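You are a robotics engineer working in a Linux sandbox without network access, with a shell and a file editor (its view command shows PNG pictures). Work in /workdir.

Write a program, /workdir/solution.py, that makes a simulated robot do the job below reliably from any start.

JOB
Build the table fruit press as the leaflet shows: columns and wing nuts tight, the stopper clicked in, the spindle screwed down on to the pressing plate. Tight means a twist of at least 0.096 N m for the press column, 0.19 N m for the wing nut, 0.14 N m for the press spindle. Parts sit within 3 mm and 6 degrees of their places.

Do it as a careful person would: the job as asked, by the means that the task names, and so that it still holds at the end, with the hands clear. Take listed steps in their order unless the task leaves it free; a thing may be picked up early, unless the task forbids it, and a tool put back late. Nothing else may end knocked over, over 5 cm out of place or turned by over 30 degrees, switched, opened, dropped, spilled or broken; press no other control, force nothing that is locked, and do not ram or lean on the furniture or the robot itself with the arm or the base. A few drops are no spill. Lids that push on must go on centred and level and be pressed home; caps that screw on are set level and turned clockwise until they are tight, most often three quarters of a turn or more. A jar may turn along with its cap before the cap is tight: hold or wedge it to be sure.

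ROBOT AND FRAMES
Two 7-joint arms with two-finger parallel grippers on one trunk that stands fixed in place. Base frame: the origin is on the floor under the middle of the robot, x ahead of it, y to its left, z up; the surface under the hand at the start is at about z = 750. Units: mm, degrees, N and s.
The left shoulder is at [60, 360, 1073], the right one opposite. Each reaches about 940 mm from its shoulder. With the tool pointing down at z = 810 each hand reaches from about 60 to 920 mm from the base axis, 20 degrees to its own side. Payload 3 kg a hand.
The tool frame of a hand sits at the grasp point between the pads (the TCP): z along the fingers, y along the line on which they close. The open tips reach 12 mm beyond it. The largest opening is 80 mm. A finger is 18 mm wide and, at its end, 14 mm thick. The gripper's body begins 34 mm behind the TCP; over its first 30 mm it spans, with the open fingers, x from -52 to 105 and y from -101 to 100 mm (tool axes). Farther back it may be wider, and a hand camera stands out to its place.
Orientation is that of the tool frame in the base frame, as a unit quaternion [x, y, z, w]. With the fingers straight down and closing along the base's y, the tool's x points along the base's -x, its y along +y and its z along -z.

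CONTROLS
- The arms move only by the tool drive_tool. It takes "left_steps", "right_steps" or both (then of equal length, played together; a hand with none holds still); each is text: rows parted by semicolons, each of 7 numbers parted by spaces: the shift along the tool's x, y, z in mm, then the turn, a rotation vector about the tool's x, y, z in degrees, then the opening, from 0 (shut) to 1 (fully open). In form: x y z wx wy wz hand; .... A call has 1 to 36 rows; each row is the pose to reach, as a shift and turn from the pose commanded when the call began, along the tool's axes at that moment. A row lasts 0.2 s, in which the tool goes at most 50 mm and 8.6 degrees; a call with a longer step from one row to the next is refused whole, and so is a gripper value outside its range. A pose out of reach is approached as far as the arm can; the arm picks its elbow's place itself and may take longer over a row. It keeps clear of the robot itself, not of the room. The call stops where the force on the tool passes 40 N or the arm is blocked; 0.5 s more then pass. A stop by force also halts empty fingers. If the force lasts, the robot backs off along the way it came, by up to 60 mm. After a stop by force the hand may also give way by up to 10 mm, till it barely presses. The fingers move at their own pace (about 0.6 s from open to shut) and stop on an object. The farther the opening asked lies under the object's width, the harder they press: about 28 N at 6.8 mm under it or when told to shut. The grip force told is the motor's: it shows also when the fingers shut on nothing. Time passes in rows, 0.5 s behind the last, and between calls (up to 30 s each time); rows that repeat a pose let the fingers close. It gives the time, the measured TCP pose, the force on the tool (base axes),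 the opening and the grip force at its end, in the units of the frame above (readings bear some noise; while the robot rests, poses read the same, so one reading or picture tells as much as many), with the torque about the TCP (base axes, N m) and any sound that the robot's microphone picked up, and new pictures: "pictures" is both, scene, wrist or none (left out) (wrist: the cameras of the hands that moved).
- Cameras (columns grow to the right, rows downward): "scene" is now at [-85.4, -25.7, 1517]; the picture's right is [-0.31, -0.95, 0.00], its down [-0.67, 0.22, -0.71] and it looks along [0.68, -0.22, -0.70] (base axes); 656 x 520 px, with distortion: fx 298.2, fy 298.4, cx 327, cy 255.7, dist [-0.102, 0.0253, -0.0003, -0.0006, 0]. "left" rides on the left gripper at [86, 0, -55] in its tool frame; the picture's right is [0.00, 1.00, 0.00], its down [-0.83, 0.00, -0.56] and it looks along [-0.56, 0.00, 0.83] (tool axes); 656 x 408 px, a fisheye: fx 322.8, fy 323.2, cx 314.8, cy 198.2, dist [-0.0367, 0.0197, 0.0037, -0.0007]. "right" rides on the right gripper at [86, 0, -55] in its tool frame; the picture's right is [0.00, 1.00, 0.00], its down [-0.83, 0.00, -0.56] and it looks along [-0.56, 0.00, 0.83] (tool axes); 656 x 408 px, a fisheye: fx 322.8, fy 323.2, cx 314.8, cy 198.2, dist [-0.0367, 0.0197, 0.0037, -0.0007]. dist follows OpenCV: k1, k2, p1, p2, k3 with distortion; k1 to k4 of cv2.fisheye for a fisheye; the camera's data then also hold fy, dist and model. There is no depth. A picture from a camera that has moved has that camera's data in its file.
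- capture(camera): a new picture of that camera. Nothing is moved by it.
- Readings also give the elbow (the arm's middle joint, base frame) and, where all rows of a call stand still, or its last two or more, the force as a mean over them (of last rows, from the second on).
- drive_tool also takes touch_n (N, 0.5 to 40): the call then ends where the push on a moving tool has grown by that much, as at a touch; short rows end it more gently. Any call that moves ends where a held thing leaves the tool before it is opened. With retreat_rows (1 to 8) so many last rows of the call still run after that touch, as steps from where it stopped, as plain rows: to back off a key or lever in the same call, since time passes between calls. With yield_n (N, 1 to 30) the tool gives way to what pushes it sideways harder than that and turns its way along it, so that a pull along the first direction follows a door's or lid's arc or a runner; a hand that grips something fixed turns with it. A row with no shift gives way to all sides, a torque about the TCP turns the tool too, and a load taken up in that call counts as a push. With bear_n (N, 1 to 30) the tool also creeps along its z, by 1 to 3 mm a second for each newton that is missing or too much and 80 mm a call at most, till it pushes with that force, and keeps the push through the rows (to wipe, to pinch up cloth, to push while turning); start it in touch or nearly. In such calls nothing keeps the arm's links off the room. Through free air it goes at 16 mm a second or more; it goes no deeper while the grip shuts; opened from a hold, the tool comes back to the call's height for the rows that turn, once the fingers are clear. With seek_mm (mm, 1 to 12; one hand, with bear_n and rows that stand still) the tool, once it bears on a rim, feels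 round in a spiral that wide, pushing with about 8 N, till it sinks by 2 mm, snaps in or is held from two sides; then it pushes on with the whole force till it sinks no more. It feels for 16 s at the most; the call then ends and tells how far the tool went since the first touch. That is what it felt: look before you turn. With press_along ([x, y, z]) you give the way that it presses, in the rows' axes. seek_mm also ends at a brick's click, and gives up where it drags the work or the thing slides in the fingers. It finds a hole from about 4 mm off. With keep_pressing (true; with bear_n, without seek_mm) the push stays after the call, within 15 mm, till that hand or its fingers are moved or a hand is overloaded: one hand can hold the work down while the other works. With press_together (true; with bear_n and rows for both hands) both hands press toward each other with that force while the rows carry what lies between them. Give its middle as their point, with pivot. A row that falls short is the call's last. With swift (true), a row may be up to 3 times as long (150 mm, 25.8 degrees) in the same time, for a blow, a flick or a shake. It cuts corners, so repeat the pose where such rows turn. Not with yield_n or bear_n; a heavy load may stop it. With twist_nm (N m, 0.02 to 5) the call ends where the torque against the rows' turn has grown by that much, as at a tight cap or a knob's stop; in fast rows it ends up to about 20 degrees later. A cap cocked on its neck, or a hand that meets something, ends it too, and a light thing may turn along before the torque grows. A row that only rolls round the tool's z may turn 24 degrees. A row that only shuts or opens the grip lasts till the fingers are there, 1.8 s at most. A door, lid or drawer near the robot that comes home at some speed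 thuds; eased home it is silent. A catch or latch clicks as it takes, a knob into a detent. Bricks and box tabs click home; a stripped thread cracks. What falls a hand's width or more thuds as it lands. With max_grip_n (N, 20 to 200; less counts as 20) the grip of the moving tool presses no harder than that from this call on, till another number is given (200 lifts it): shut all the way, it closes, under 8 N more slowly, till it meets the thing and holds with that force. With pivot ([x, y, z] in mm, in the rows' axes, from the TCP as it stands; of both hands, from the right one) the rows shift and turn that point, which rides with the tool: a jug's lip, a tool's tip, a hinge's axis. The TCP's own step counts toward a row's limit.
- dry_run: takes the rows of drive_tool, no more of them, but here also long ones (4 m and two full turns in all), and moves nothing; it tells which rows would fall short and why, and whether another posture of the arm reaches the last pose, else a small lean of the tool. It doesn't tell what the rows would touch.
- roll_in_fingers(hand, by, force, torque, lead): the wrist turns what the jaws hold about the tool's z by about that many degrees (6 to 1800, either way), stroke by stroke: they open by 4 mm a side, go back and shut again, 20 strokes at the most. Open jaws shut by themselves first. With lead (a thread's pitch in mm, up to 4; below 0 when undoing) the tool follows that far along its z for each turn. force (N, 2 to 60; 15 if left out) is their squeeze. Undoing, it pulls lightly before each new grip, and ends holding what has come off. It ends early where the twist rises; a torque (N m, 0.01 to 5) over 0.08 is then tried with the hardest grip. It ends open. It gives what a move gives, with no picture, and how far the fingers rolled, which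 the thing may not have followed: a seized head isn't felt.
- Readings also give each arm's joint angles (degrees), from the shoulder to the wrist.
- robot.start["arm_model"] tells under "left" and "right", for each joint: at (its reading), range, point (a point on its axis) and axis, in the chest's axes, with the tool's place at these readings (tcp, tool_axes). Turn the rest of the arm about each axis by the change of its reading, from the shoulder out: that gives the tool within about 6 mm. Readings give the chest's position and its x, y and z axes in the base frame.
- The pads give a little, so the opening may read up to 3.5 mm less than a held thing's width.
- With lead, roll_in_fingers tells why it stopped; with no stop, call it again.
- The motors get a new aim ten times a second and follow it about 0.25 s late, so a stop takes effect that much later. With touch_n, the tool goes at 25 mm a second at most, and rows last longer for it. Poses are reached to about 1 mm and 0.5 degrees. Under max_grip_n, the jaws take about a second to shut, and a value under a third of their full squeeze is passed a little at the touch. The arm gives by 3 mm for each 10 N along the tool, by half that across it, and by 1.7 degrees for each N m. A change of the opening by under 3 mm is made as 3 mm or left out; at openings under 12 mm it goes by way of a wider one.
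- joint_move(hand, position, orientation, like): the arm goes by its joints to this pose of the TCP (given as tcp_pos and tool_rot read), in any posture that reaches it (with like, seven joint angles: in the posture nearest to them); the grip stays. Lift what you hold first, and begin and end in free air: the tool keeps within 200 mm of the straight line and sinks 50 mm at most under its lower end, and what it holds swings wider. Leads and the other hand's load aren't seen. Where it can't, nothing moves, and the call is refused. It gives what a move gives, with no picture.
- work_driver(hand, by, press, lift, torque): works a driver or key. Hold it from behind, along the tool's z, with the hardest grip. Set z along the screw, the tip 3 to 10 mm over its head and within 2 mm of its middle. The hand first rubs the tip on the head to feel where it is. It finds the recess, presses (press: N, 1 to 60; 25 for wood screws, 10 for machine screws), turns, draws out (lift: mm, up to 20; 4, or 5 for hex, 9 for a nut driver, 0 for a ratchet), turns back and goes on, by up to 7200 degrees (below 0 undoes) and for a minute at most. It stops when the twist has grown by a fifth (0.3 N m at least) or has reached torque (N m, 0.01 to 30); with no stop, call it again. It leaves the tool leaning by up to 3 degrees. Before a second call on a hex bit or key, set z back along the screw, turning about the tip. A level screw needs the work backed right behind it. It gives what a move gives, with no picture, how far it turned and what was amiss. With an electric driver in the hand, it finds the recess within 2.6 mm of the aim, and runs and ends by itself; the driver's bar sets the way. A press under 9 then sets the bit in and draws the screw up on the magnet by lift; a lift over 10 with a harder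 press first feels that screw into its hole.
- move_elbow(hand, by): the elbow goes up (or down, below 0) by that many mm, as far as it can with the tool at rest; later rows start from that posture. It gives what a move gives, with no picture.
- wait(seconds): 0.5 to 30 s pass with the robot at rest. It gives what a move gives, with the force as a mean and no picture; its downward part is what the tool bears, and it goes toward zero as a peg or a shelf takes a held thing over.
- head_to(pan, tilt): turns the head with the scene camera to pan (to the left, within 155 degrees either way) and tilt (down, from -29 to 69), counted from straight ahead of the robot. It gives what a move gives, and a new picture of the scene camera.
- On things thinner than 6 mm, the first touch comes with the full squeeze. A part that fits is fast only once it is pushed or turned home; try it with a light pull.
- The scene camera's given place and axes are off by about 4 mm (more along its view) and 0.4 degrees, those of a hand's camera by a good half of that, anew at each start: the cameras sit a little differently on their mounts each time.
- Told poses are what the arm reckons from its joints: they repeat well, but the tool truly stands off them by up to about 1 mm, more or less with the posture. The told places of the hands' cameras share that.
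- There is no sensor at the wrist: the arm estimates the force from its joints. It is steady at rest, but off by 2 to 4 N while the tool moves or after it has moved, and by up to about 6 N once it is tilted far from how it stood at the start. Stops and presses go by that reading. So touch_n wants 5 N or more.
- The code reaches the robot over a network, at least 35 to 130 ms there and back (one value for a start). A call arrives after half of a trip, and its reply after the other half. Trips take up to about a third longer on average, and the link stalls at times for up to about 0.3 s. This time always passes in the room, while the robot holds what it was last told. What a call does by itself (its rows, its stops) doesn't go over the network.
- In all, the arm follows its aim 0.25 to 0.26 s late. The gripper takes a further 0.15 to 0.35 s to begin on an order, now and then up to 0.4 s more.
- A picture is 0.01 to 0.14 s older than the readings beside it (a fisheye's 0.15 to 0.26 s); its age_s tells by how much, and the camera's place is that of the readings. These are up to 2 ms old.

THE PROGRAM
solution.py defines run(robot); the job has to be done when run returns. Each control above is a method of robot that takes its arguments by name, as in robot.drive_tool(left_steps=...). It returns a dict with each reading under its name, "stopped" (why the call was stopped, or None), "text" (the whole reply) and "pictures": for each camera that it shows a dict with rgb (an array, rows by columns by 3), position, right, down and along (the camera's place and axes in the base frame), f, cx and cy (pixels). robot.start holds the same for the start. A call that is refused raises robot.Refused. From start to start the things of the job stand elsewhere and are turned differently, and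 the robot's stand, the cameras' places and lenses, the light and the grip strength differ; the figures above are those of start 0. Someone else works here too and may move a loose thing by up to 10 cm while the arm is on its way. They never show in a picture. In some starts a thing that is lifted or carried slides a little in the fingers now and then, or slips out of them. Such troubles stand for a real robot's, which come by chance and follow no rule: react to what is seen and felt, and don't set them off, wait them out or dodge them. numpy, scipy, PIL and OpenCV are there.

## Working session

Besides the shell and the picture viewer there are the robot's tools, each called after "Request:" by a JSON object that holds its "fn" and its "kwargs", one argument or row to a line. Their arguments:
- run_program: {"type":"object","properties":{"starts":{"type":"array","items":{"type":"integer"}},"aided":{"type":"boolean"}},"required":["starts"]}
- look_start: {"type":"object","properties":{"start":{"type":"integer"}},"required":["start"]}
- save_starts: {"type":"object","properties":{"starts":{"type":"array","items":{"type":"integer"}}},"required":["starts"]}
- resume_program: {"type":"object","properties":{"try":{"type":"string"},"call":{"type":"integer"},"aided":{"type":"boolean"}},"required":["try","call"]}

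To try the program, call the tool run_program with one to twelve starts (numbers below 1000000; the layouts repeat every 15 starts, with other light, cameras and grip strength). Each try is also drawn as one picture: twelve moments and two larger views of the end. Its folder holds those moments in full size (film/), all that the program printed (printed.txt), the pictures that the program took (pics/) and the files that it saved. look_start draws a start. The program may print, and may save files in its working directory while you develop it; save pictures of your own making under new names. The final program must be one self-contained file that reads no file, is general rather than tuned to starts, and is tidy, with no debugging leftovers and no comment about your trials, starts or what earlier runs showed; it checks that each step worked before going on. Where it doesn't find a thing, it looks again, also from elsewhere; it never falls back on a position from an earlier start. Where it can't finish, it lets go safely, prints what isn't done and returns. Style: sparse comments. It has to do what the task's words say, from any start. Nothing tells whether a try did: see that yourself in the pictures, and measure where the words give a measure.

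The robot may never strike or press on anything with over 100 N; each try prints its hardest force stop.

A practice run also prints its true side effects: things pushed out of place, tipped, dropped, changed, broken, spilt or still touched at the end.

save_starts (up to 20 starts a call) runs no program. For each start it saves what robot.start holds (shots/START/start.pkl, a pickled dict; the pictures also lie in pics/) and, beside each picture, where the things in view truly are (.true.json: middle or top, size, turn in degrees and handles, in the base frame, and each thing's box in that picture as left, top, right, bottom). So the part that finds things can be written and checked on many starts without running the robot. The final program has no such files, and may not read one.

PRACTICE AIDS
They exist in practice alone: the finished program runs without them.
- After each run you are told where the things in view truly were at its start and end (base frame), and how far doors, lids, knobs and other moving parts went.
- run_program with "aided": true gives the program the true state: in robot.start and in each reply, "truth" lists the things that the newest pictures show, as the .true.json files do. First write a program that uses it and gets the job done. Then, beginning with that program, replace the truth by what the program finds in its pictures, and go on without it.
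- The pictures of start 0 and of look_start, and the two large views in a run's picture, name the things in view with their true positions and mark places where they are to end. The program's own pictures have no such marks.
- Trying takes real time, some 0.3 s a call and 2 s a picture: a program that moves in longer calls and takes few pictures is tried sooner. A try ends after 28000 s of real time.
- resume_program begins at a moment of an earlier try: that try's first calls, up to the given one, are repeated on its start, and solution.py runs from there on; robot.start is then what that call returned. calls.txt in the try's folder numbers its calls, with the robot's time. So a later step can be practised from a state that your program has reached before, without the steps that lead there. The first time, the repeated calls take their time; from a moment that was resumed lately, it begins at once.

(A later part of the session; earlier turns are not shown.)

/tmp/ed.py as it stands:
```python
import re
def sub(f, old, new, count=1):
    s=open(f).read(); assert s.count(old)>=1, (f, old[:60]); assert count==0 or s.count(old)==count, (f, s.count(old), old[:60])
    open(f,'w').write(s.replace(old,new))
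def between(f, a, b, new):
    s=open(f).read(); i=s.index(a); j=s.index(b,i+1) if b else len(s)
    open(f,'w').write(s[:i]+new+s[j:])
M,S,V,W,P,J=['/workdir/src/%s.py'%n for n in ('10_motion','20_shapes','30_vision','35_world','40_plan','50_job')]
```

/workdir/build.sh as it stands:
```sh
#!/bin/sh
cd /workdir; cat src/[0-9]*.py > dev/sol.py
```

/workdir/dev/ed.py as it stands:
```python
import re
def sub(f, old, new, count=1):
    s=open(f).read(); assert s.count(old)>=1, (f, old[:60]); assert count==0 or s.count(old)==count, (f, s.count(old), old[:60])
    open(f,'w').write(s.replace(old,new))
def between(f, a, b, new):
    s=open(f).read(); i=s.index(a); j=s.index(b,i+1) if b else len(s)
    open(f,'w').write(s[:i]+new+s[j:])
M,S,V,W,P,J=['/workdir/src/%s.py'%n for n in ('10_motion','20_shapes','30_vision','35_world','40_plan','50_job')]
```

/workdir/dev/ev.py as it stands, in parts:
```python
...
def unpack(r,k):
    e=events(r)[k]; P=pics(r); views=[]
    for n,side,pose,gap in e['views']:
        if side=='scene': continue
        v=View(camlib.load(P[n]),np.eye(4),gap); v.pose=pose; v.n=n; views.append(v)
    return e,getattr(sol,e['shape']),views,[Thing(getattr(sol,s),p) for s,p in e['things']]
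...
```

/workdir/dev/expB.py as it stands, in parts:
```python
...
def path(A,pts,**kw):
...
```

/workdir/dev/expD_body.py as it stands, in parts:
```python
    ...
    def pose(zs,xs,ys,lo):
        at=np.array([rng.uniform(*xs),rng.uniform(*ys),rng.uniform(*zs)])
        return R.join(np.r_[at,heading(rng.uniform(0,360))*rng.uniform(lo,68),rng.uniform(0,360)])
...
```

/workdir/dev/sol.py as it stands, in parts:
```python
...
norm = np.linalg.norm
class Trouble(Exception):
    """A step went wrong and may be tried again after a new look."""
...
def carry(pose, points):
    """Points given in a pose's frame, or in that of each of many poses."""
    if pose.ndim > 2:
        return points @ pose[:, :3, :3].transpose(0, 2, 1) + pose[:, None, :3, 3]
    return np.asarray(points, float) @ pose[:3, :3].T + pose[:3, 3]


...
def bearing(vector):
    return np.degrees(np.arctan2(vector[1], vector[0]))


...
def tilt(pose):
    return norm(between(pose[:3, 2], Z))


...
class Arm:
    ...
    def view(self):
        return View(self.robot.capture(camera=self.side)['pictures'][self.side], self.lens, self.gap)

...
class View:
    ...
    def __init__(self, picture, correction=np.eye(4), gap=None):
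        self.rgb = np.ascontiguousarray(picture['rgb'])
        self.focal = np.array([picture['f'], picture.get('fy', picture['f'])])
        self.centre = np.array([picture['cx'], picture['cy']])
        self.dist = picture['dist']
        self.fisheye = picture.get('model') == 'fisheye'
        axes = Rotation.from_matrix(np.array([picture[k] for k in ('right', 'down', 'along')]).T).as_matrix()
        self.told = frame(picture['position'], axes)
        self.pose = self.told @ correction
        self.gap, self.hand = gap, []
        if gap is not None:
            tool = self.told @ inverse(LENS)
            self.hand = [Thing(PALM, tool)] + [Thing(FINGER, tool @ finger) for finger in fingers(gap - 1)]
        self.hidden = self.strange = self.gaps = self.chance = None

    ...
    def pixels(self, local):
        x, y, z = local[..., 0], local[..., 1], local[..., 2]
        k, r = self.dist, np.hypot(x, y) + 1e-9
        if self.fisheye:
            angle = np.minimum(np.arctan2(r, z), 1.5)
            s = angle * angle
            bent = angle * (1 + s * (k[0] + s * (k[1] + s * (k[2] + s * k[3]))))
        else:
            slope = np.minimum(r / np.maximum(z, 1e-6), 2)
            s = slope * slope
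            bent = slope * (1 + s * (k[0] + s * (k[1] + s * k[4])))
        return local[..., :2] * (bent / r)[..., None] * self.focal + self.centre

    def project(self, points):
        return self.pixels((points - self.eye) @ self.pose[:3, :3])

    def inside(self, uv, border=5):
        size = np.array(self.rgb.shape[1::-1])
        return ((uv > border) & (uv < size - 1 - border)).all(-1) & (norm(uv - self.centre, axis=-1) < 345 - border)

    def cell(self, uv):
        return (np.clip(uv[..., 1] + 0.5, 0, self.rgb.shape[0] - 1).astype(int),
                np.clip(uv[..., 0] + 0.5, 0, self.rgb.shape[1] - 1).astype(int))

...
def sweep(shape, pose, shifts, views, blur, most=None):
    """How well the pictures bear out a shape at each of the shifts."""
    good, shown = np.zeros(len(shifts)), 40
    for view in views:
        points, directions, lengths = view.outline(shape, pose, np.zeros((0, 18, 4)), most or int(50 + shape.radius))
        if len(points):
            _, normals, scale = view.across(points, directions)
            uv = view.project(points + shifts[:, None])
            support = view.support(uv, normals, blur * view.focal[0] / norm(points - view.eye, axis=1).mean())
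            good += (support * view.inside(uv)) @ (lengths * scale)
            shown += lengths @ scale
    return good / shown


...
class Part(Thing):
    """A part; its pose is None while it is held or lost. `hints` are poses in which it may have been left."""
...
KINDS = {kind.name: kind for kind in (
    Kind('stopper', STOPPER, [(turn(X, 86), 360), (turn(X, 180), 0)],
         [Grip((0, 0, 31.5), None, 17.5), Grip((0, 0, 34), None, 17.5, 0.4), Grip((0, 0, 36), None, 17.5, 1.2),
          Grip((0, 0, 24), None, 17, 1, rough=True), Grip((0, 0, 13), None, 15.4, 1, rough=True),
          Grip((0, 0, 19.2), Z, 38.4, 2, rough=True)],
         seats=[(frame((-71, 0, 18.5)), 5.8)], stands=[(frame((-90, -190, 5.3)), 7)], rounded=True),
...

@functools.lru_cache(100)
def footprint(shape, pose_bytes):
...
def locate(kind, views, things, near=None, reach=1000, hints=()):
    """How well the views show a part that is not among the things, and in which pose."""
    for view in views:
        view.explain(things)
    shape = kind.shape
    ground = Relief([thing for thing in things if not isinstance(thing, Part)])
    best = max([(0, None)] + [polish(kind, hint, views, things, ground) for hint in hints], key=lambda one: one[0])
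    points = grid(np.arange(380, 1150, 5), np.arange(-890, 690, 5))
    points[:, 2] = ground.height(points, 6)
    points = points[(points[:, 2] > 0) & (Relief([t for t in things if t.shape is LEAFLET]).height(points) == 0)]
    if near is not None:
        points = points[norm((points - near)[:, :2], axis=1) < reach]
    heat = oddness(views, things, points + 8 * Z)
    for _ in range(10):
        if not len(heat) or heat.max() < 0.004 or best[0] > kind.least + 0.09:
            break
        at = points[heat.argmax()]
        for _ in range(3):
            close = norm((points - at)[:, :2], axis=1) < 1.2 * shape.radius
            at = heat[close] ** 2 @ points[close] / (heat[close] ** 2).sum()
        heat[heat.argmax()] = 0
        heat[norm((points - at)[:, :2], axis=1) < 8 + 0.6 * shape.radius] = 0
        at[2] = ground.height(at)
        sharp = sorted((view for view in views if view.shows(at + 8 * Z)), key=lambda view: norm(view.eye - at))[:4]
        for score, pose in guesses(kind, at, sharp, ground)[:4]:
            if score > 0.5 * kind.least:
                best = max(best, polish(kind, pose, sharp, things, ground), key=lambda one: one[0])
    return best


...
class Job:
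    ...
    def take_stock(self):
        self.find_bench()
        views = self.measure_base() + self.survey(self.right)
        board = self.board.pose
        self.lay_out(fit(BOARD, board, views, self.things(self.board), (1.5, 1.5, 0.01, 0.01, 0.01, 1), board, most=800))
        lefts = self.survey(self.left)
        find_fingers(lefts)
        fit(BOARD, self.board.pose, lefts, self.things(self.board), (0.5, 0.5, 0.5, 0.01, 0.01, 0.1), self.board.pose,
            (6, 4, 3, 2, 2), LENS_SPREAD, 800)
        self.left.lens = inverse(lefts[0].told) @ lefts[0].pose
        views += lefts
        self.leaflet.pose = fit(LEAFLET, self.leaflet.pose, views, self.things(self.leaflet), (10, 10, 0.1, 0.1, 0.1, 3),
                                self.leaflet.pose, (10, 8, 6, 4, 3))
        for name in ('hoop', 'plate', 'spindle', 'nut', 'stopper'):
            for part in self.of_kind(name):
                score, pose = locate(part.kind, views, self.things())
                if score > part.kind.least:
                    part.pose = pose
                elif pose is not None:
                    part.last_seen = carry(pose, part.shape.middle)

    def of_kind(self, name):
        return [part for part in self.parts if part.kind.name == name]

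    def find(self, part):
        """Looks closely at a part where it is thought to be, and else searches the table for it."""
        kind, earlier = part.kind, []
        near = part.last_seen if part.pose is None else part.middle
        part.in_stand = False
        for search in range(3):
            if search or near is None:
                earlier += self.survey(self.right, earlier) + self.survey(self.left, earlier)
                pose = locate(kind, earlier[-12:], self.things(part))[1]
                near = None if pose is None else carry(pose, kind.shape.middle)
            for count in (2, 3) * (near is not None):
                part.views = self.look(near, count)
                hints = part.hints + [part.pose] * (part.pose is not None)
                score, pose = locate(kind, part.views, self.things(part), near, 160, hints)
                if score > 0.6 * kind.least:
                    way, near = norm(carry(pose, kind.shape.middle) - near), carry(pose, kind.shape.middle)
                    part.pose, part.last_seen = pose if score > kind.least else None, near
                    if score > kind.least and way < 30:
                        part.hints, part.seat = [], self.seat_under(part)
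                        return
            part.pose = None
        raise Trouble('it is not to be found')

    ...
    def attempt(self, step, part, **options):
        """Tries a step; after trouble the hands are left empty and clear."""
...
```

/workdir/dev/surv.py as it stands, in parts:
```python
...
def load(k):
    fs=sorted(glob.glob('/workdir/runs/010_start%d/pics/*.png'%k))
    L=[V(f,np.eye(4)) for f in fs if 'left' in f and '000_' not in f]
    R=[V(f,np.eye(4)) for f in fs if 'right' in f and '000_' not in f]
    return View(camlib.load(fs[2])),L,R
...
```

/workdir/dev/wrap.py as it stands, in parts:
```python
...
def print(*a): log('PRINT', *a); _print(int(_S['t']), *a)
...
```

```bash
cd /workdir/dev; grep EV ../runs/013_start1/log.txt | cut -c1-150; python3 - <<'EOF'
from dl import *
import pickle
for n,p in pickle.load(open('world1.pkl','rb')):
    if n in('nut','spindle','stopper','plate'): print(n,p[:3,3],round(tilt(p)))
EOF
python3 -m cProfile -o /tmp/p.out t22.py 013_start1 >/dev/null; python3 -c "
import pstats; pstats.Stats('/tmp/p.out').sort_stats('tottime').print_stats(14)" | tail -20 | cut -c1-150
```

```text
   0    0.0 EV0 fit:find_bench LEAFLET 0.00 [888.7 -81.7 750. ] t0.0 y10 d[-6.3 -1.7 -0. ] r[ 0.   0.  -1.8] 
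   9   13.8 EV1 fit:measure_base BASE 0.00 [630.7 -60.  762.1] t0.0 y0 d[-1.3 -2.   0.1] r[-0.   0.   0.2] 
   9   13.8 EV2 fit:measure_base BASE 0.00 [630.9 -59.9 761.6] t0.0 y0 d[ 0.2  0.1 -0.5] r[-0.   0.  -0.1] 
  23   27.0 EV3 fit:take_stock BOARD 0.00 [630.5 -59.7 761.6] t0.0 y0 d[-0.4  0.2 -0. ] r[0.  0.  0.1] 
  34   41.2 EV4 fit:take_stock BOARD 0.00 [630.4 -60.1 761.4] t0.0 y0 d[-0.1 -0.4 -0.2] r[ 0.   0.  -0.2] 
  34   41.2 EV5 fit:take_stock LEAFLET 0.00 [890.5 -85.8 750. ] t0.1 y10 d[ 1.8 -4.   0. ] r[ 0.   0.  -0.4] 
  34   41.2 EV6 take_stock HOOP 0.54 [816.4 263.1 763. ] t1.1 y-30  | est-true [0.2 0.1 1.5] tilt 0
  34   41.2 EV7 take_stock PLATE 0.47 [ 700.3 -479.   759.9] t14.8 y-2  | est-true [1.4 0.4 0.5] tilt 15
  34   41.2 EV8 take_stock SPINDLE 0.26 [ 474.9 -473.4  754.3] t73.4 y-21  
  34   41.2 EV9 take_stock NUT 0.35 [ 742.7 -299.9  761.6] t0.0 y176  
  34   41.2 EV10 take_stock NUT 0.39 [ 677.6 -310.3  761.6] t0.0 y89  
plate [ 699.93 -479.49  758.24] 14
spindle [ 473.14 -471.41  757.65] 77
stopper [ 801.71 -249.66  769.04] 86
nut [ 677.64 -310.72  760.31] 0
nut [ 743.2  -300.4   759.96] 0
   Ordered by: internal time
   List reduced from 2631 to 14 due to restriction <14>

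   ncalls  tottime  percall  cumtime  percall filename:lineno(function)
   503260   12.748    0.000   12.748    0.000 {method 'reduce' of 'numpy.ufunc' objects}
   146268   11.940    0.000   11.940    0.000 /workdir/dev/sol.py:428(pixels)
    24037    5.270    0.000    7.503    0.000 /workdir/dev/sol.py:551(support)
    55254    3.654    0.000   13.262    0.000 /workdir/dev/sol.py:444(inside)
     5869    3.523    0.001   43.232    0.007 /workdir/dev/sol.py:621(sweep)
   146250    2.822    0.000   14.608    0.000 /workdir/dev/sol.py:441(project)
    29097    2.413    0.000    4.480    0.000 /workdir/dev/sol.py:393(pierced)
    31108    1.811    0.000   10.041    0.000 /workdir/dev/sol.py:467(outline)
      808    1.473    0.002    1.473    0.002 {distanceTransform}
     5135    1.441    0.000    2.867    0.001 /workdir/dev/sol.py:489(trace)
       39    1.177    0.030   44.014    1.129 /workdir/dev/sol.py:843(guesses)
     1869    1.074    0.001    2.389    0.001 /workdir/dev/sol.py:456(blockers)
      275    0.703    0.003    0.703    0.003 {GaussianBlur}
```

```bash
cd /workdir/dev; cat > t23.py <<'EOF'
"""re-runs a locate event verbosely: python3 t23.py RUN EV [kind]"""
from ev import *
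run,k=sys.argv[1],int(sys.argv[2]); e,shape,views,things=unpack(run,k)
kinds={v.shape:v for v in KINDS.values()}
def P(t):
    if t.shape not in kinds: return t
    p=Part(kinds[t.shape],t.pose); return p
things=[P(t) for t in things]; kind=KINDS[sys.argv[3]] if len(sys.argv)>3 else kinds[shape]
_g,_p=sol.guesses,sol.polish
def g(kind,at,*a):
    r=_g(kind,at,*a); print('at',at,['%.2f'%x[0] for x in r[:4]]); return r
def p(kind,pose,*a):
    r=_p(kind,pose,*a); print('    ',pose[:3,3],round(tilt(pose)),'->','%.2f'%r[0],r[1][:3,3],round(tilt(r[1])),round(bearing(r[1][:3,0]))); return r
sol.guesses,sol.polish=g,p
t=time.time(); r=locate(kind,views,things); print(r[0],time.time()-t)
EOF
python3 t23.py 013_start1 10; python3 t23.py 013_start1 8 | head -20
```

```text
Traceback (most recent call last):
  File "/workdir/dev/t23.py", line 3, in <module>
    run,k=sys.argv[1],int(sys.argv[2]); e,shape,views,things=unpack(run,k)
                                                             ~~~~~~^^^^^^^
  File "/workdir/dev/ev.py", line 13, in unpack
    e=events(r)[k]; P=pics(r); views=[]
      ~~~~~~^^^
  File "/workdir/dev/ev.py", line 11, in events
    def events(r): return pickle.load(open(folder(r)+'/events.pkl','rb'))
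                                      ~~~~^^^^^^^^^^^^^^^^^^^^^^^^^^^^^^
FileNotFoundError: [Errno 2] No such file or directory: '/workdir/runs/013_start1/events.pkl'
Traceback (most recent call last):
  File "/workdir/dev/t23.py", line 3, in <module>
    run,k=sys.argv[1],int(sys.argv[2]); e,shape,views,things=unpack(run,k)
                                                             ~~~~~~^^^^^^^
  File "/workdir/dev/ev.py", line 13, in unpack
    e=events(r)[k]; P=pics(r); views=[]
      ~~~~~~^^^
  File "/workdir/dev/ev.py", line 11, in events
    def events(r): return pickle.load(open(folder(r)+'/events.pkl','rb'))
                                      ~~~~^^^^^^^^^^^^^^^^^^^^^^^^^^^^^^
FileNotFoundError: [Errno 2] No such file or directory: '/workdir/runs/013_start1/events.pkl'
```

```bash
cd /workdir/dev; cat > verb.py <<'EOF'
from dl import *
_g,_p=sol.guesses,sol.polish
def g(kind,at,*a):
    r=_g(kind,at,*a); print('at',at,['%.2f'%x[0] for x in r[:4]]); return r
def p(kind,pose,*a):
    r=_p(kind,pose,*a); print('    ',pose[:3,3],round(tilt(pose)),'->','%.2f'%r[0],r[1][:3,3],round(tilt(r[1])),round(bearing(r[1][:3,0]))); return r
sol.guesses,sol.polish=g,p
EOF
sed -i 's/^import ev, resource/import ev, resource, os\nif os.environ.get("V"): import verb/' t22.py; V=1 python3 t22.py 013_start1 | cut -c1-120 | head -70
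```

```text
base (87, 87)
at [ 740.67 -280.18  761.5 ] ['0.04', '0.04', '0.04', '0.04']
at [ 486.75 -421.41  749.4 ] ['0.06', '0.05', '0.05', '0.05']
at [830.65 263.6  749.5 ] ['0.52', '0.50', '0.48', '0.48']
     [819.1 263.6 761.5] 0 -> 0.53 [816.44 262.99 762.88] 1 150
     [819.1 263.6 761.5] 0 -> 0.53 [816.43 262.99 762.87] 1 -30
     [813.33 263.6  761.5 ] 0 -> 0.53 [816.42 262.98 762.88] 1 150
     [819.1 263.6 761.5] 0 -> 0.53 [816.48 262.97 762.96] 1 150
hoop 0.53 (array([816.48, 262.97, 762.96]), 1) 4.9s (189, 189)
at [ 721.13 -297.88  761.5 ] ['0.06', '0.05', '0.05', '0.05']
at [ 486.75 -421.47  749.4 ] ['0.09', '0.09', '0.08', '0.08']
at [ 801.71 -229.15  761.5 ] ['0.08', '0.08', '0.07', '0.07']
at [628.63 196.97 761.5 ] ['0.07', '0.07', '0.07', '0.07']
at [ 699.95 -476.58  749.4 ] ['0.48', '0.45', '0.39', '0.34']
     [ 699.95 -480.41  758.29] 13 -> 0.46 [ 700.33 -478.96  759.78] 15 -2
     [ 699.95 -484.05  756.35] 9 -> 0.46 [ 700.33 -478.92  759.77] 15 -3
     [ 699.95 -487.73  758.87] 4 -> 0.46 [ 700.3  -478.97  759.77] 15 -1
     [ 699.95 -486.48  761.4 ] 0 -> 0.26 [ 701.14 -483.98  761.4 ] 0 6
plate 0.46 (array([ 700.33, -478.96,  759.78]), 15) 6.7s (194, 194)
at [ 721.58 -299.52  761.5 ] ['0.10', '0.08', '0.08', '0.08']
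at [ 486.77 -421.61  749.4 ] ['0.17', '0.16', '0.16', '0.15']
     [ 463.04 -475.58  754.03] 80 -> 0.16 [ 465.32 -474.45  750.73] 76 154
     [ 475.1  -478.14  754.47] 83 -> 0.09 [ 473.45 -477.44  765.57] 86 167
     [ 462.5  -475.58  753.83] 82 -> 0.06 [ 463.38 -476.75  765.68] 86 158
     [ 474.09 -478.14  761.19] 86 -> 0.14 [ 473.85 -474.14  757.35] 79 167
at [ 801.85 -229.02  761.5 ] ['0.12', '0.11', '0.09', '0.09']
     [ 801.61 -286.41  766.74] 86 -> 0.09 [ 803.1  -287.44  767.14] 86 179
at [629.15 207.67 761.5 ] ['0.09', '0.08', '0.08', '0.08']
at [619.17 142.71 761.5 ] ['0.12', '0.11', '0.11', '0.10']
at [623.26 299.4  761.5 ] ['0.11', '0.10', '0.10', '0.10']
at [ 674.73 -306.52  761.5 ] ['0.07', '0.06', '0.06', '0.06']
at [ 478.35 -467.23  749.4 ] ['0.20', '0.18', '0.16', '0.15']
     [ 463.69 -472.11  753.95] 77 -> 0.20 [ 466.79 -470.1   754.1 ] 73 153
     [ 480.2  -474.72  758.85] 80 -> 0.09 [ 478.56 -476.2   765.51] 86 170
     [ 492.62 -480.07  761.99] 83 -> 0.06 [ 489.47 -479.41  766.3 ] 86 179
     [ 463.03 -476.68  752.08] 80 -> 0.06 [ 463.31 -476.63  765.67] 86 158
at [ 763.18 -300.53  761.5 ] ['0.08', '0.07', '0.07', '0.07']
at [573.7  147.94 779.  ] ['0.09', '0.07', '0.07', '0.07']
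spindle 0.20 (array([ 466.79, -470.1 ,  754.1 ]), 73) 14.5s (195, 195)
at [ 743.57 -299.41  761.5 ] ['0.35', '0.33', '0.27', '0.26']
     [ 743.57 -299.41  761.5 ] 0 -> 0.36 [ 742.71 -299.98  761.5 ] 0 -4
     [ 743.57 -299.41  761.5 ] 0 -> 0.35 [ 742.71 -299.99  761.5 ] 0 176
     [ 743.57 -299.41  761.5 ] 0 -> 0.35 [ 742.71 -299.99  761.5 ] 0 176
     [ 743.57 -299.41  761.5 ] 0 -> 0.35 [ 742.71 -299.98  761.5 ] 0 176
nut 0.36 (array([ 742.71, -299.98,  761.5 ]), 0) 1.7s (198, 197)
at [ 486.16 -415.22  749.4 ] ['0.20', '0.18', '0.17', '0.17']
     [ 493.76 -402.08  772.57] 123 -> 0.10 [ 493.17 -401.52  773.47] 121 -14
     [ 492.39 -404.34  772.1 ] 116 -> 0.13 [ 493.64 -404.35  772.7 ] 111 6
     [ 491.67 -400.16  772.35] 131 -> 0.11 [ 492.26 -399.07  774.23] 124 -26
     [ 492.05 -397.69  774.23] 124 -> 0.11 [ 492.39 -398.99  774.23] 124 -26
at [ 493.16 -392.79  761.5 ] ['0.19', '0.18', '0.18', '0.17']
     [ 491.69 -399.78  774.23] 124 -> 0.10 [ 490.77 -400.34  774.23] 124 -27
     [ 494.48 -401.52  772.55] 116 -> 0.09 [ 495.6  -401.08  772.92] 113 -1
     [ 493.4  -401.71  772.57] 123 -> 0.10 [ 493.54 -401.53  773.5 ] 121 -13
     [ 490.33 -399.79  771.9 ] 128 -> 0.10 [ 490.77 -400.34  774.23] 124 -27
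at [ 799.42 -227.56  761.5 ] ['0.15', '0.15', '0.15', '0.13']
     [ 798.04 -245.48  774.33] 124 -> 0.10 [ 796.14 -241.96  774.33] 124 129
     [ 807.83 -238.25  774.33] 124 -> 0.13 [ 807.37 -237.57  775.95] 123 -102
     [ 794.55 -241.6   774.33] 124 -> 0.12 [ 795.34 -241.16  774.33] 124 121
     [ 807.83 -236.48  774.33] 124 -> 0.13 [ 807.9  -238.7   774.33] 124 -97
at [632.04 222.18 761.5 ] ['0.15', '0.14', '0.14', '0.13']
     [627.82 213.76 773.28] 116 -> 0.09 [629.18 216.57 774.33] 124 95
     [632.51 207.27 778.12] 123 -> 0.08 [632.42 207.07 774.33] 124 119
     [628.54 218.16 774.33] 124 -> 0.08 [627.73 217.82 774.33] 124 81
     [633.12 204.26 774.33] 124 -> 0.13 [633.16 202.65 771.3 ] 119 137
at [631.99 169.95 761.5 ] ['0.15', '0.13', '0.13', '0.13']
     [630.22 168.89 773.28] 116 -> 0.09 [631.16 167.33 774.33] 124 101
     [628.48 171.52 774.33] 124 -> 0.10 [630.45 171.74 774.33] 124 99
     [627.76 171.02 773.13] 116 -> 0.16 [628.41 166.95 769.63] 106 100
     [628.85 169.79 774.33] 124 -> 0.09 [629.09 170.6  774.33] 124 110
```

```bash
cd /workdir; cat > /tmp/e4.py <<'EOF'
import sys; sys.path.insert(0,'/workdir/dev')
from ed import *
sub(V,"k, r = self.dist, np.hypot(x, y) + 1e-9","k, r = self.dist, np.sqrt(x * x + y * y) + 1e-6")
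sub(V,"        return local[..., :2] * (bent / r)[..., None] * self.focal + self.centre",
"        return np.stack([side * (bent / r) * f + c for side, f, c in zip((x, y), self.focal, self.centre)], -1)")
sub(V,"self.focal = np.array([picture['f'], picture.get('fy', picture['f'])])","self.focal = float(picture['f']), float(picture.get('fy', picture['f']))")
sub(V,"self.centre = np.array([picture['cx'], picture['cy']])","self.centre = float(picture['cx']), float(picture['cy'])")
sub(V,"self.dist = picture['dist']","self.dist = [float(k) for k in picture['dist']]")
between(V,"        size = np.array(self.rgb.shape[1::-1])","    def cell(","""        u, v, (rows, columns) = uv[..., 0], uv[..., 1], self.rgb.shape[:2]
        return ((u > border) & (u < columns - 1 - border) & (v > border) & (v < rows - 1 - border)
                & ((u - self.centre[0]) ** 2 + (v - self.centre[1]) ** 2 < (345 - border) ** 2))

""")
sub(V,"            uv = view.project(points + shifts[:, None])\n","""            local, aside = (np.float32(vectors @ view.pose[:3, :3]).T for vectors in (points - view.eye, shifts))
            uv = view.pixels(np.moveaxis(local[:, None] + aside[..., None], 0, -1))
""")
sub(W,"@functools.lru_cache(100)","@functools.lru_cache(48)")
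sub(W,"    for _ in range(10):\n        if not len(heat)","    for _ in range(14):\n        if not len(heat)")
between(J,"        for name in ('hoop', 'plate', 'spindle', 'nut', 'stopper'):","    def of_kind(","""        for name in ('hoop', 'plate', 'spindle', 'nut', 'stopper'):
            for part in self.of_kind(name):
                score, pose = locate(part.kind, views, self.things())
                part.pose = pose if score > 0.6 * part.kind.least else None
                if score < part.kind.least + 0.03:
                    self.attempt(self.find, part)

""")
EOF
python3 /tmp/e4.py; sh build.sh; cd dev; sed -i 's/^    t=time.time(); j.take_stock()/    Job.find=lambda s,p:print("   -> find")\n    t=time.time(); j.take_stock()/' t22.py; python3 -m cProfile -o /tmp/p.out t22.py 013_start1; python3 -c "
import pstats; pstats.Stats('/tmp/p.out').sort_stats('tottime').print_stats(8)" | tail -12 | cut -c1-150
```

```text
base (89, 89)
hoop 0.53 (array([816.48, 262.97, 762.96]), 1) 4.0s (188, 188)
plate 0.46 (array([ 700.33, -478.96,  759.78]), 15) 4.4s (191, 190)
spindle 0.20 (array([ 466.78, -470.1 ,  751.6 ]), 73) 10.2s (195, 195)
   -> find
nut 0.36 (array([ 742.71, -299.98,  761.5 ]), 0) 1.3s (195, 195)
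nut 0.38 (array([ 677.55, -310.34,  761.5 ]), 0) 10.3s (195, 195)
stopper 0.27 (array([ 801.49, -248.76,  768.67]), 86) 8.0s (195, 195)
   -> find
cpu 41.79448056221008 (172, 195)

   ncalls  tottime  percall  cumtime  percall filename:lineno(function)
    22293    4.833    0.000    6.841    0.000 /workdir/dev/sol.py:552(support)
   135738    4.517    0.000    5.594    0.000 /workdir/dev/sol.py:428(pixels)
   357408    4.104    0.000    4.104    0.000 {method 'reduce' of 'numpy.ufunc' objects}
     5555    3.544    0.001   22.664    0.004 /workdir/dev/sol.py:622(sweep)
    26711    2.337    0.000    4.418    0.000 /workdir/dev/sol.py:393(pierced)
    51364    1.684    0.000    1.684    0.000 /workdir/dev/sol.py:444(inside)
    28786    1.672    0.000    9.391    0.000 /workdir/dev/sol.py:468(outline)
      808    1.404    0.002    1.404    0.002 {distanceTransform}
```

```bash
cd /workdir; cat > /tmp/e5.py <<'EOF'
import sys; sys.path.insert(0,'/workdir/dev')
from ed import *
sub(J,'''                if score > 0.6 * kind.least:
                    way, near = norm(carry(pose, kind.shape.middle) - near), carry(pose, kind.shape.middle)
                    part.pose, part.last_seen = pose if score > kind.least else None, near
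                    if score > kind.least and way < 30:
''','''                if score > 0.6 * kind.least:
                    way, near = norm(carry(pose, kind.shape.middle) - near), carry(pose, kind.shape.middle)
                    part.pose, part.last_seen = pose, near
                    if score > kind.least * (1 - 0.15 * search) and way < 30:
''')
sub(J,"            part.pose = None\n        raise Trouble('it is not to be found')","            part.pose = None\n        raise Trouble('it is not to be found')")
EOF
python3 /tmp/e5.py; sh build.sh; cd dev; (python3 mock.py 2 3 5 6 > /tmp/m1.txt 2>&1 &) ; python3 mock.py 7 9 11 13 > /tmp/m2.txt 2>&1; sleep 20; grep -hv " slat \| column " /tmp/m1.txt /tmp/m2.txt | cut -c1-130
```

```text
== layout 2
  46 stopper r c7.2   [ 729 -338  778] lean34 yaw -80 -> seat[ 554 -108  819] lean52 yaw -15 grip[-0.  6. 38.] o12 0.2s
   HIT reach (392, 3, -164) 1.0 call 35 ['reach_for', 'travel', 'go', 'drive']
   HIT reach (403, -3, -164) 1.0 call 35 ['reach_for', 'travel', 'go', 'drive']
 395 hoop    l c0.3   [741 323 776] lean 8 yaw -47 -> seat[ 561 -110  871] lean 0 yaw  -0 grip[70.  0. 16.] o12 0.4s
 421 plate   r c0.2   [ 644 -486  849] lean 0 yaw  36 -> seat[ 631 -110  873] lean 0 yaw  60 grip[ 0.  0. 87.] o11 0.4s
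 440 bar     r c3.2   [ 781 -182  788] lean 0 yaw  90 -> seat[ 631 -182  911] lean 0 yaw  90 grip[  0. -72.  16.] o12 0.4s
 460 nut     r c0.1   [ 793 -283  776] lean 0 yaw  56 -> seat[631  -5 933] lean 0 yaw  90 grip[ 0.  0. 14.] o12 0.2s
 573 nut     r c0.3   [ 786 -431  775] lean 0 yaw   0 -> seat[ 631 -215  933] lean 0 yaw -75 grip[ 0.  0. 14.] o12 0.2s
 690 spindle r c17.3 R [ 555 -261  776] lean 3 yaw   8 -> spot[ 683 -439  775] lean 3 yaw  89 grip[ 1.  7. 19.] o7 1.5s
 710 spindle r c7.7 R [ 683 -466  779] lean33 yaw  90 -> stand[ 613 -407  809] lean52 yaw 105 grip[ 0.  8. 46.] o12 0.4s
 728 spindle r c0.1   [ 615 -415  838] lean 0 yaw  15 -> seat[ 631 -110  973] lean 0 yaw  75 grip[ 0.  0. 75.] o12 0.1s
The press is built.
sim 818 calls 452 pics 127 cpu 27 MB 195
== layout 3
  47 stopper r c9.2   [ 812 -327  776] lean 4 yaw 125 -> spot[ 497 -621  763] lean 4 yaw  30 grip[-0.  5. 32.] o12 10.1s
  67 stopper r c4.4   [ 496 -622  767] lean41 yaw  30 -> seat[ 566 -160  814] lean45 yaw   0 grip[-0.  8. 34.] o12 0.3s
 417 hoop    l c0.2   [787 193 777] lean 0 yaw -86 -> seat[ 559 -160  870] lean 0 yaw   0 grip[70.  0. 16.] o12 0.3s
 441 plate   r c0.2   [ 747 -505  848] lean 0 yaw  32 -> seat[ 629 -160  872] lean 0 yaw  60 grip[ 0.  0. 87.] o11 0.4s
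 460 bar     r c3.2   [779 -87 787] lean 0 yaw  90 -> seat[629 -88 910] lean 0 yaw  90 grip[ 0. 72. 16.] o12 0.5s
 481 nut     r c7.3 R [ 508 -238  783] lean 7 yaw  59 -> spot[ 507 -405  783] lean 7 yaw  22 grip[ 0.  0. 21.] o12 8.4s
 501 nut     r c0.2   [ 507 -405  775] lean 0 yaw 120 -> seat[629 -55 933] lean 0 yaw  75 grip[ 0.  0. 14.] o12 0.2s
 615 nut     r c0.2   [ 557 -320  775] lean 0 yaw  85 -> seat[ 629 -265  933] lean 0 yaw  45 grip[ 0.  0. 14.] o12 0.2s
 728 spindle r c11.5 R [ 725 -364  775] lean 4 yaw -17 -> spot[ 748 -369  775] lean 3 yaw   0 grip[-0.  5. 45.] o12 4.4s
 748 spindle r c8.0 R [ 747 -369  779] lean26 yaw   0 -> stand[ 612 -456  808] lean60 yaw 105 grip[-0.  9. 46.] o12 0.3s
 767 spindle r c0.1   [ 615 -464  837] lean 0 yaw  15 -> seat[ 629 -160  972] lean 0 yaw  60 grip[ 0.  0. 75.] o12 0.1s
sim 857 calls 478 pics 138 cpu 72 MB 322
== layout 5
  49 stopper r c8.5   [ 736 -518  782] lean26 yaw -37 -> seat[ 650 -150  818] lean60 yaw 135 grip[-0. 12. 38.] o12 0.2s
 402 hoop    l c0.4   [782 178 777] lean 7 yaw-128 -> seat[ 659 -158  870] lean 7 yaw-180 grip[-70.   0.  16.] o12 0.3s
 430 plate   r c1.7   [ 910 -510  848] lean22 yaw 170 -> seat[ 729 -157  872] lean23 yaw  75 grip[ 1.  0. 87.] o11 0.3s
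 448 bar     r c7.0   [ 878 -231  789] lean11 yaw  91 -> seat[ 729 -230  912] lean 7 yaw  90 grip[  0. -72.  18.] o12 0.2s
 469 nut     r c0.2   [ 601 -481  775] lean 0 yaw -28 -> seat[ 729 -263  932] lean 0 yaw  45 grip[ 0.  0. 14.] o12 0.2s
 581 nut     r c9.8 R [ 568 -378  764] lean15 yaw  -6 -> spot[ 610 -547  781] lean51 yaw -50 grip[ 2.  7. 15.] o12 4.1s
 602 nut     r c0.7   [ 608 -544  775] lean 0 yaw  60 -> seat[729 -53 932] lean 0 yaw -75 grip[ 0.  0. 14.] o12 0.3s
 720 spindle r c13.7 R [ 893 -354  777] lean17 yaw  30 -> spot[ 782 -512  777] lean17 yaw -90 grip[ 1.  7. 43.] o12 1.9s
 741 spindle r c7.7 R [ 782 -514  778] lean33 yaw  90 -> stand[ 712 -455  808] lean52 yaw 105 grip[ 0.  8. 46.] o12 0.5s
 759 spindle r c0.1   [ 714 -463  837] lean 0 yaw  15 -> seat[ 729 -158  972] lean 0 yaw  60 grip[ 0.  0. 75.] o12 0.1s
sim 848 calls 464 pics 131 cpu 48 MB 322
== layout 6
  46 stopper r c9.0   [ 776 -580  764] lean 4 yaw  38 -> spot[ 753 -575  764] lean 4 yaw -90 grip[-0.  5. 32.] o12 10.3s
  66 stopper r c5.4   [ 753 -581  766] lean26 yaw  90 -> seat[ 554 -104  818] lean60 yaw 135 grip[ 0.  7. 38.] o12 0.3s
 417 hoop    l c0.3   [814 222 783] lean 8 yaw -62 -> seat[ 560 -108  870] lean 0 yaw-180 grip[-70.   0.  16.] o12 0.3s
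 443 plate   r c0.1   [ 799 -394  848] lean 0 yaw  44 -> seat[ 630 -108  872] lean 0 yaw  60 grip[ 0.  0. 87.] o11 0.4s
 461 bar     r c3.3   [ 779 -180  787] lean 8 yaw  90 -> seat[ 630 -180  910] lean 8 yaw  90 grip[  0. -72.  16.] o12 0.4s
 482 nut     r c0.1   [ 777 -264  775] lean 0 yaw  54 -> seat[630  -3 933] lean 0 yaw  60 grip[ 0.  0. 14.] o12 0.2s
 596 nut     r c9.6 R [ 641 -270  781] lean38 yaw -15 -> spot[ 728 -335  781] lean37 yaw  60 grip[-20.   0.  19.] o12 1.9s
 617 nut     r c0.2   [ 718 -353  775] lean 0 yaw  60 -> seat[ 630 -213  933] lean 0 yaw  90 grip[ 0.  0. 14.] o12 0.2s
 729 spindle r c8.6 R [ 620 -522  778] lean16 yaw -25 -> stand[ 612 -403  810] lean60 yaw 105 grip[-3. 10. 47.] o12 0.5s
 748 spindle r c0.1   [ 615 -413  837] lean 0 yaw   0 -> seat[ 630 -108  972] lean 0 yaw  75 grip[ 0.  0. 75.] o12 0.1s
sim 838 calls 464 pics 133 cpu 52 MB 324
== layout 7
  47 stopper r c10.6   [ 719 -272  778] lean19 yaw -81 -> spot[ 497 -555  766] lean19 yaw  30 grip[ 0.  7. 31.] o12 8.3s
  69 stopper r c4.6   [ 495 -557  767] lean41 yaw  30 -> seat[566 -59 814] lean45 yaw   0 grip[-0.  8. 34.] o12 0.3s
 419 hoop    l c0.3   [688 168 778] lean 0 yaw-134 -> seat[699 -59 871] lean 0 yaw   0 grip[-70.   0.  16.] o12 0.4s
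 443 plate   r c0.2   [ 722 -429  849] lean 0 yaw  33 -> seat[629 -59 873] lean 0 yaw  60 grip[ 0.  0. 87.] o11 0.4s
 462 bar     r c3.2   [ 778 -131  788] lean 0 yaw  90 -> seat[ 629 -131  911] lean 0 yaw  90 grip[  0. -72.  16.] o12 0.3s
 482 nut     r c0.2   [ 683 -332  775] lean 0 yaw 125 -> seat[629  45 933] lean 0 yaw  60 grip[ 0.  0. 14.] o12 0.2s
 597 nut     r c21.9 R [ 466 -405  763] lean 3 yaw  19 -> spot[ 504 -551  763] lean 3 yaw  22 grip[0. 7. 9.] o12 8.7s
 617 nut     r c14.3 R [ 502 -552  765] lean49 yaw  30 -> spot[ 547 -453  778] lean51 yaw -60 grip[-0. 10. 10.] o12 10.3s
 640 nut     r c0.1   [ 542 -444  775] lean 0 yaw  30 -> seat[ 629 -164  933] lean 0 yaw  90 grip[ 0.  0. 14.] o12 0.2s
 752 spindle r c9.0 R [ 812 -289  779] lean43 yaw  96 -> stand[ 614 -372  809] lean45 yaw  89 grip[ 2.  8. 46.] o12 0.4s
 770 spindle r c0.1   [ 614 -364  838] lean 0 yaw  15 -> seat[629 -59 973] lean 0 yaw  75 grip[ 0.  0. 75.] o12 0.1s
The press is built.
sim 860 calls 480 pics 138 cpu 85 MB 363
== layout 9
  46 stopper r c6.7   [ 523 -465  778] lean26 yaw 141 -> seat[ 554 -155  818] lean60 yaw 135 grip[ 0.  7. 38.] o12 0.2s
 392 hoop    l c0.2   [690 102 778] lean 0 yaw -89 -> seat[ 560 -160  871] lean 0 yaw-180 grip[-70.   0.  16.] o12 0.5s
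 417 plate   r c0.3   [ 650 -601  844] lean 8 yaw  61 -> seat[ 630 -160  873] lean 8 yaw  60 grip[ 0.  0. 87.] o11 0.4s
 437 bar     r c3.2   [779 -88 788] lean 0 yaw  90 -> seat[630 -88 911] lean 0 yaw  90 grip[ 0. 72. 16.] o12 0.5s
 457 nut     r c0.7   [ 490 -253  775] lean 0 yaw  92 -> seat[630 -55 933] lean 0 yaw  75 grip[ 0.  0. 14.] o12 0.2s
 570 nut     r c0.2   [ 770 -395  775] lean 0 yaw 123 -> seat[ 630 -265  933] lean 0 yaw  60 grip[ 0.  0. 14.] o12 0.2s
 682 spindle r c12.2 R [ 763 -536  776] lean 0 yaw  44 -> spot[ 754 -515  779] lean 9 yaw -91 grip[ 1.  9. 45.] o12 5.9s
   HIT spindle fixed1 4.2 call 386 ['transfer', 'pick', 'fingers', 'drive']
   HIT hand fixed1 0.8 call 391 ['transfer', 'let_go', 'fingers', 'drive']
 702 spindle r c7.7 R [ 752 -516  779] lean33 yaw  90 -> stand[ 612 -457  809] lean52 yaw 105 grip[ 0.  8. 46.] o12 0.5s
 720 spindle r c0.1   [ 614 -465  838] lean 0 yaw  15 -> seat[ 630 -160  973] lean 0 yaw  60 grip[ 0.  0. 75.] o12 0.1s
sim 810 calls 452 pics 128 cpu 36 MB 363
== layout 11
  46 stopper r c10.6 R [ 580 -547  764] lean 4 yaw  48 -> spot[ 570 -491  776] lean 4 yaw -30 grip[-0.  7. 14.] o11 8.3s
  66 stopper r c5.1   [ 591 -503  777] lean33 yaw 150 -> seat[ 551 -106  818] lean53 yaw 150 grip[ 0.  6. 38.] o12 0.3s
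 422 hoop    l c0.3   [767 276 785] lean 9 yaw -35 -> seat[ 558 -109  870] lean 0 yaw   0 grip[70.  0. 16.] o12 0.3s
 448 plate   r c0.2   [ 721 -416  848] lean 0 yaw  44 -> seat[ 628 -109  872] lean 0 yaw  60 grip[ 0.  0. 87.] o11 0.5s
 467 bar     r c3.3   [ 777 -181  787] lean 8 yaw  90 -> seat[ 628 -181  910] lean 7 yaw  90 grip[  0. -72.  16.] o12 0.4s
 488 nut     r c0.2   [ 495 -266  775] lean 0 yaw -14 -> seat[ 628 -214  933] lean 0 yaw  60 grip[ 0.  0. 14.] o12 0.3s
 600 nut     r c15.3 R [ 517 -545  766] lean43 yaw -68 -> spot[ 500 -498  780] lean49 yaw  37 grip[ 1. -9. 11.] o12 10.8s
 622 nut     r c0.2   [ 505 -494  775] lean 0 yaw -60 -> seat[627  -4 933] lean 0 yaw  90 grip[ 0.  0. 14.] o12 0.2s
 736 spindle r c7.8 R [ 812 -418  777] lean20 yaw  -9 -> stand[ 609 -406  809] lean60 yaw 113 grip[-1.  8. 47.] o12 0.5s
 755 spindle r c0.1   [ 612 -413  837] lean 0 yaw  15 -> seat[ 628 -109  972] lean 0 yaw  75 grip[ 0.  0. 75.] o12 0.1s
sim 845 calls 468 pics 133 cpu 66 MB 367
== layout 13
  42 stopper l c5.4   [506  50 763] lean50 yaw-104 -> seat[607  -6 819] lean38 yaw -81 grip[ 1.  4. 39.] o12 0.5s
   HIT hand fixed3 1.1 call 25 ['transfer', 'pick', 'fingers', 'drive']
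 394 hoop    l c0.3   [768 383 780] lean 8 yaw   2 -> seat[609 -10 871] lean 0 yaw   0 grip[-70.   0.  16.] o12 0.3s
 419 plate   r c0.2   [ 658 -411  849] lean 0 yaw  42 -> seat[679 -10 873] lean 0 yaw  60 grip[ 0.  0. 87.] o11 0.4s
 437 bar     r c5.2   [829 -83 791] lean23 yaw  90 -> seat[679 -83 914] lean22 yaw  90 grip[  0. -73.  20.] o12 0.3s
 458 nut     r c0.2   [ 791 -260  775] lean 0 yaw 139 -> seat[ 679 -115  933] lean 0 yaw  45 grip[ 0.  0. 14.] o12 0.2s
 575 nut     l c14.6 R [ 512 -281  765] lean56 yaw-170 -> spot[ 549 -285  779] lean43 yaw -30 grip[-0. 10. 11.] o12 11.6s
 604 nut     r c0.6   [ 557 -290  775] lean 0 yaw  60 -> seat[679  94 933] lean 0 yaw  60 grip[ 0.  0. 14.] o12 0.3s
 719 spindle r c7.9 R [ 845 -170  779] lean25 yaw  53 -> stand[ 659 -308  809] lean60 yaw 127 grip[ 1.  8. 46.] o12 0.5s
 737 spindle r c0.1   [ 664 -315  838] lean 0 yaw  45 -> seat[679 -10 973] lean 0 yaw  75 grip[ 0.  0. 75.] o12 0.1s
sim 828 calls 452 pics 127 cpu 49 MB 367
```

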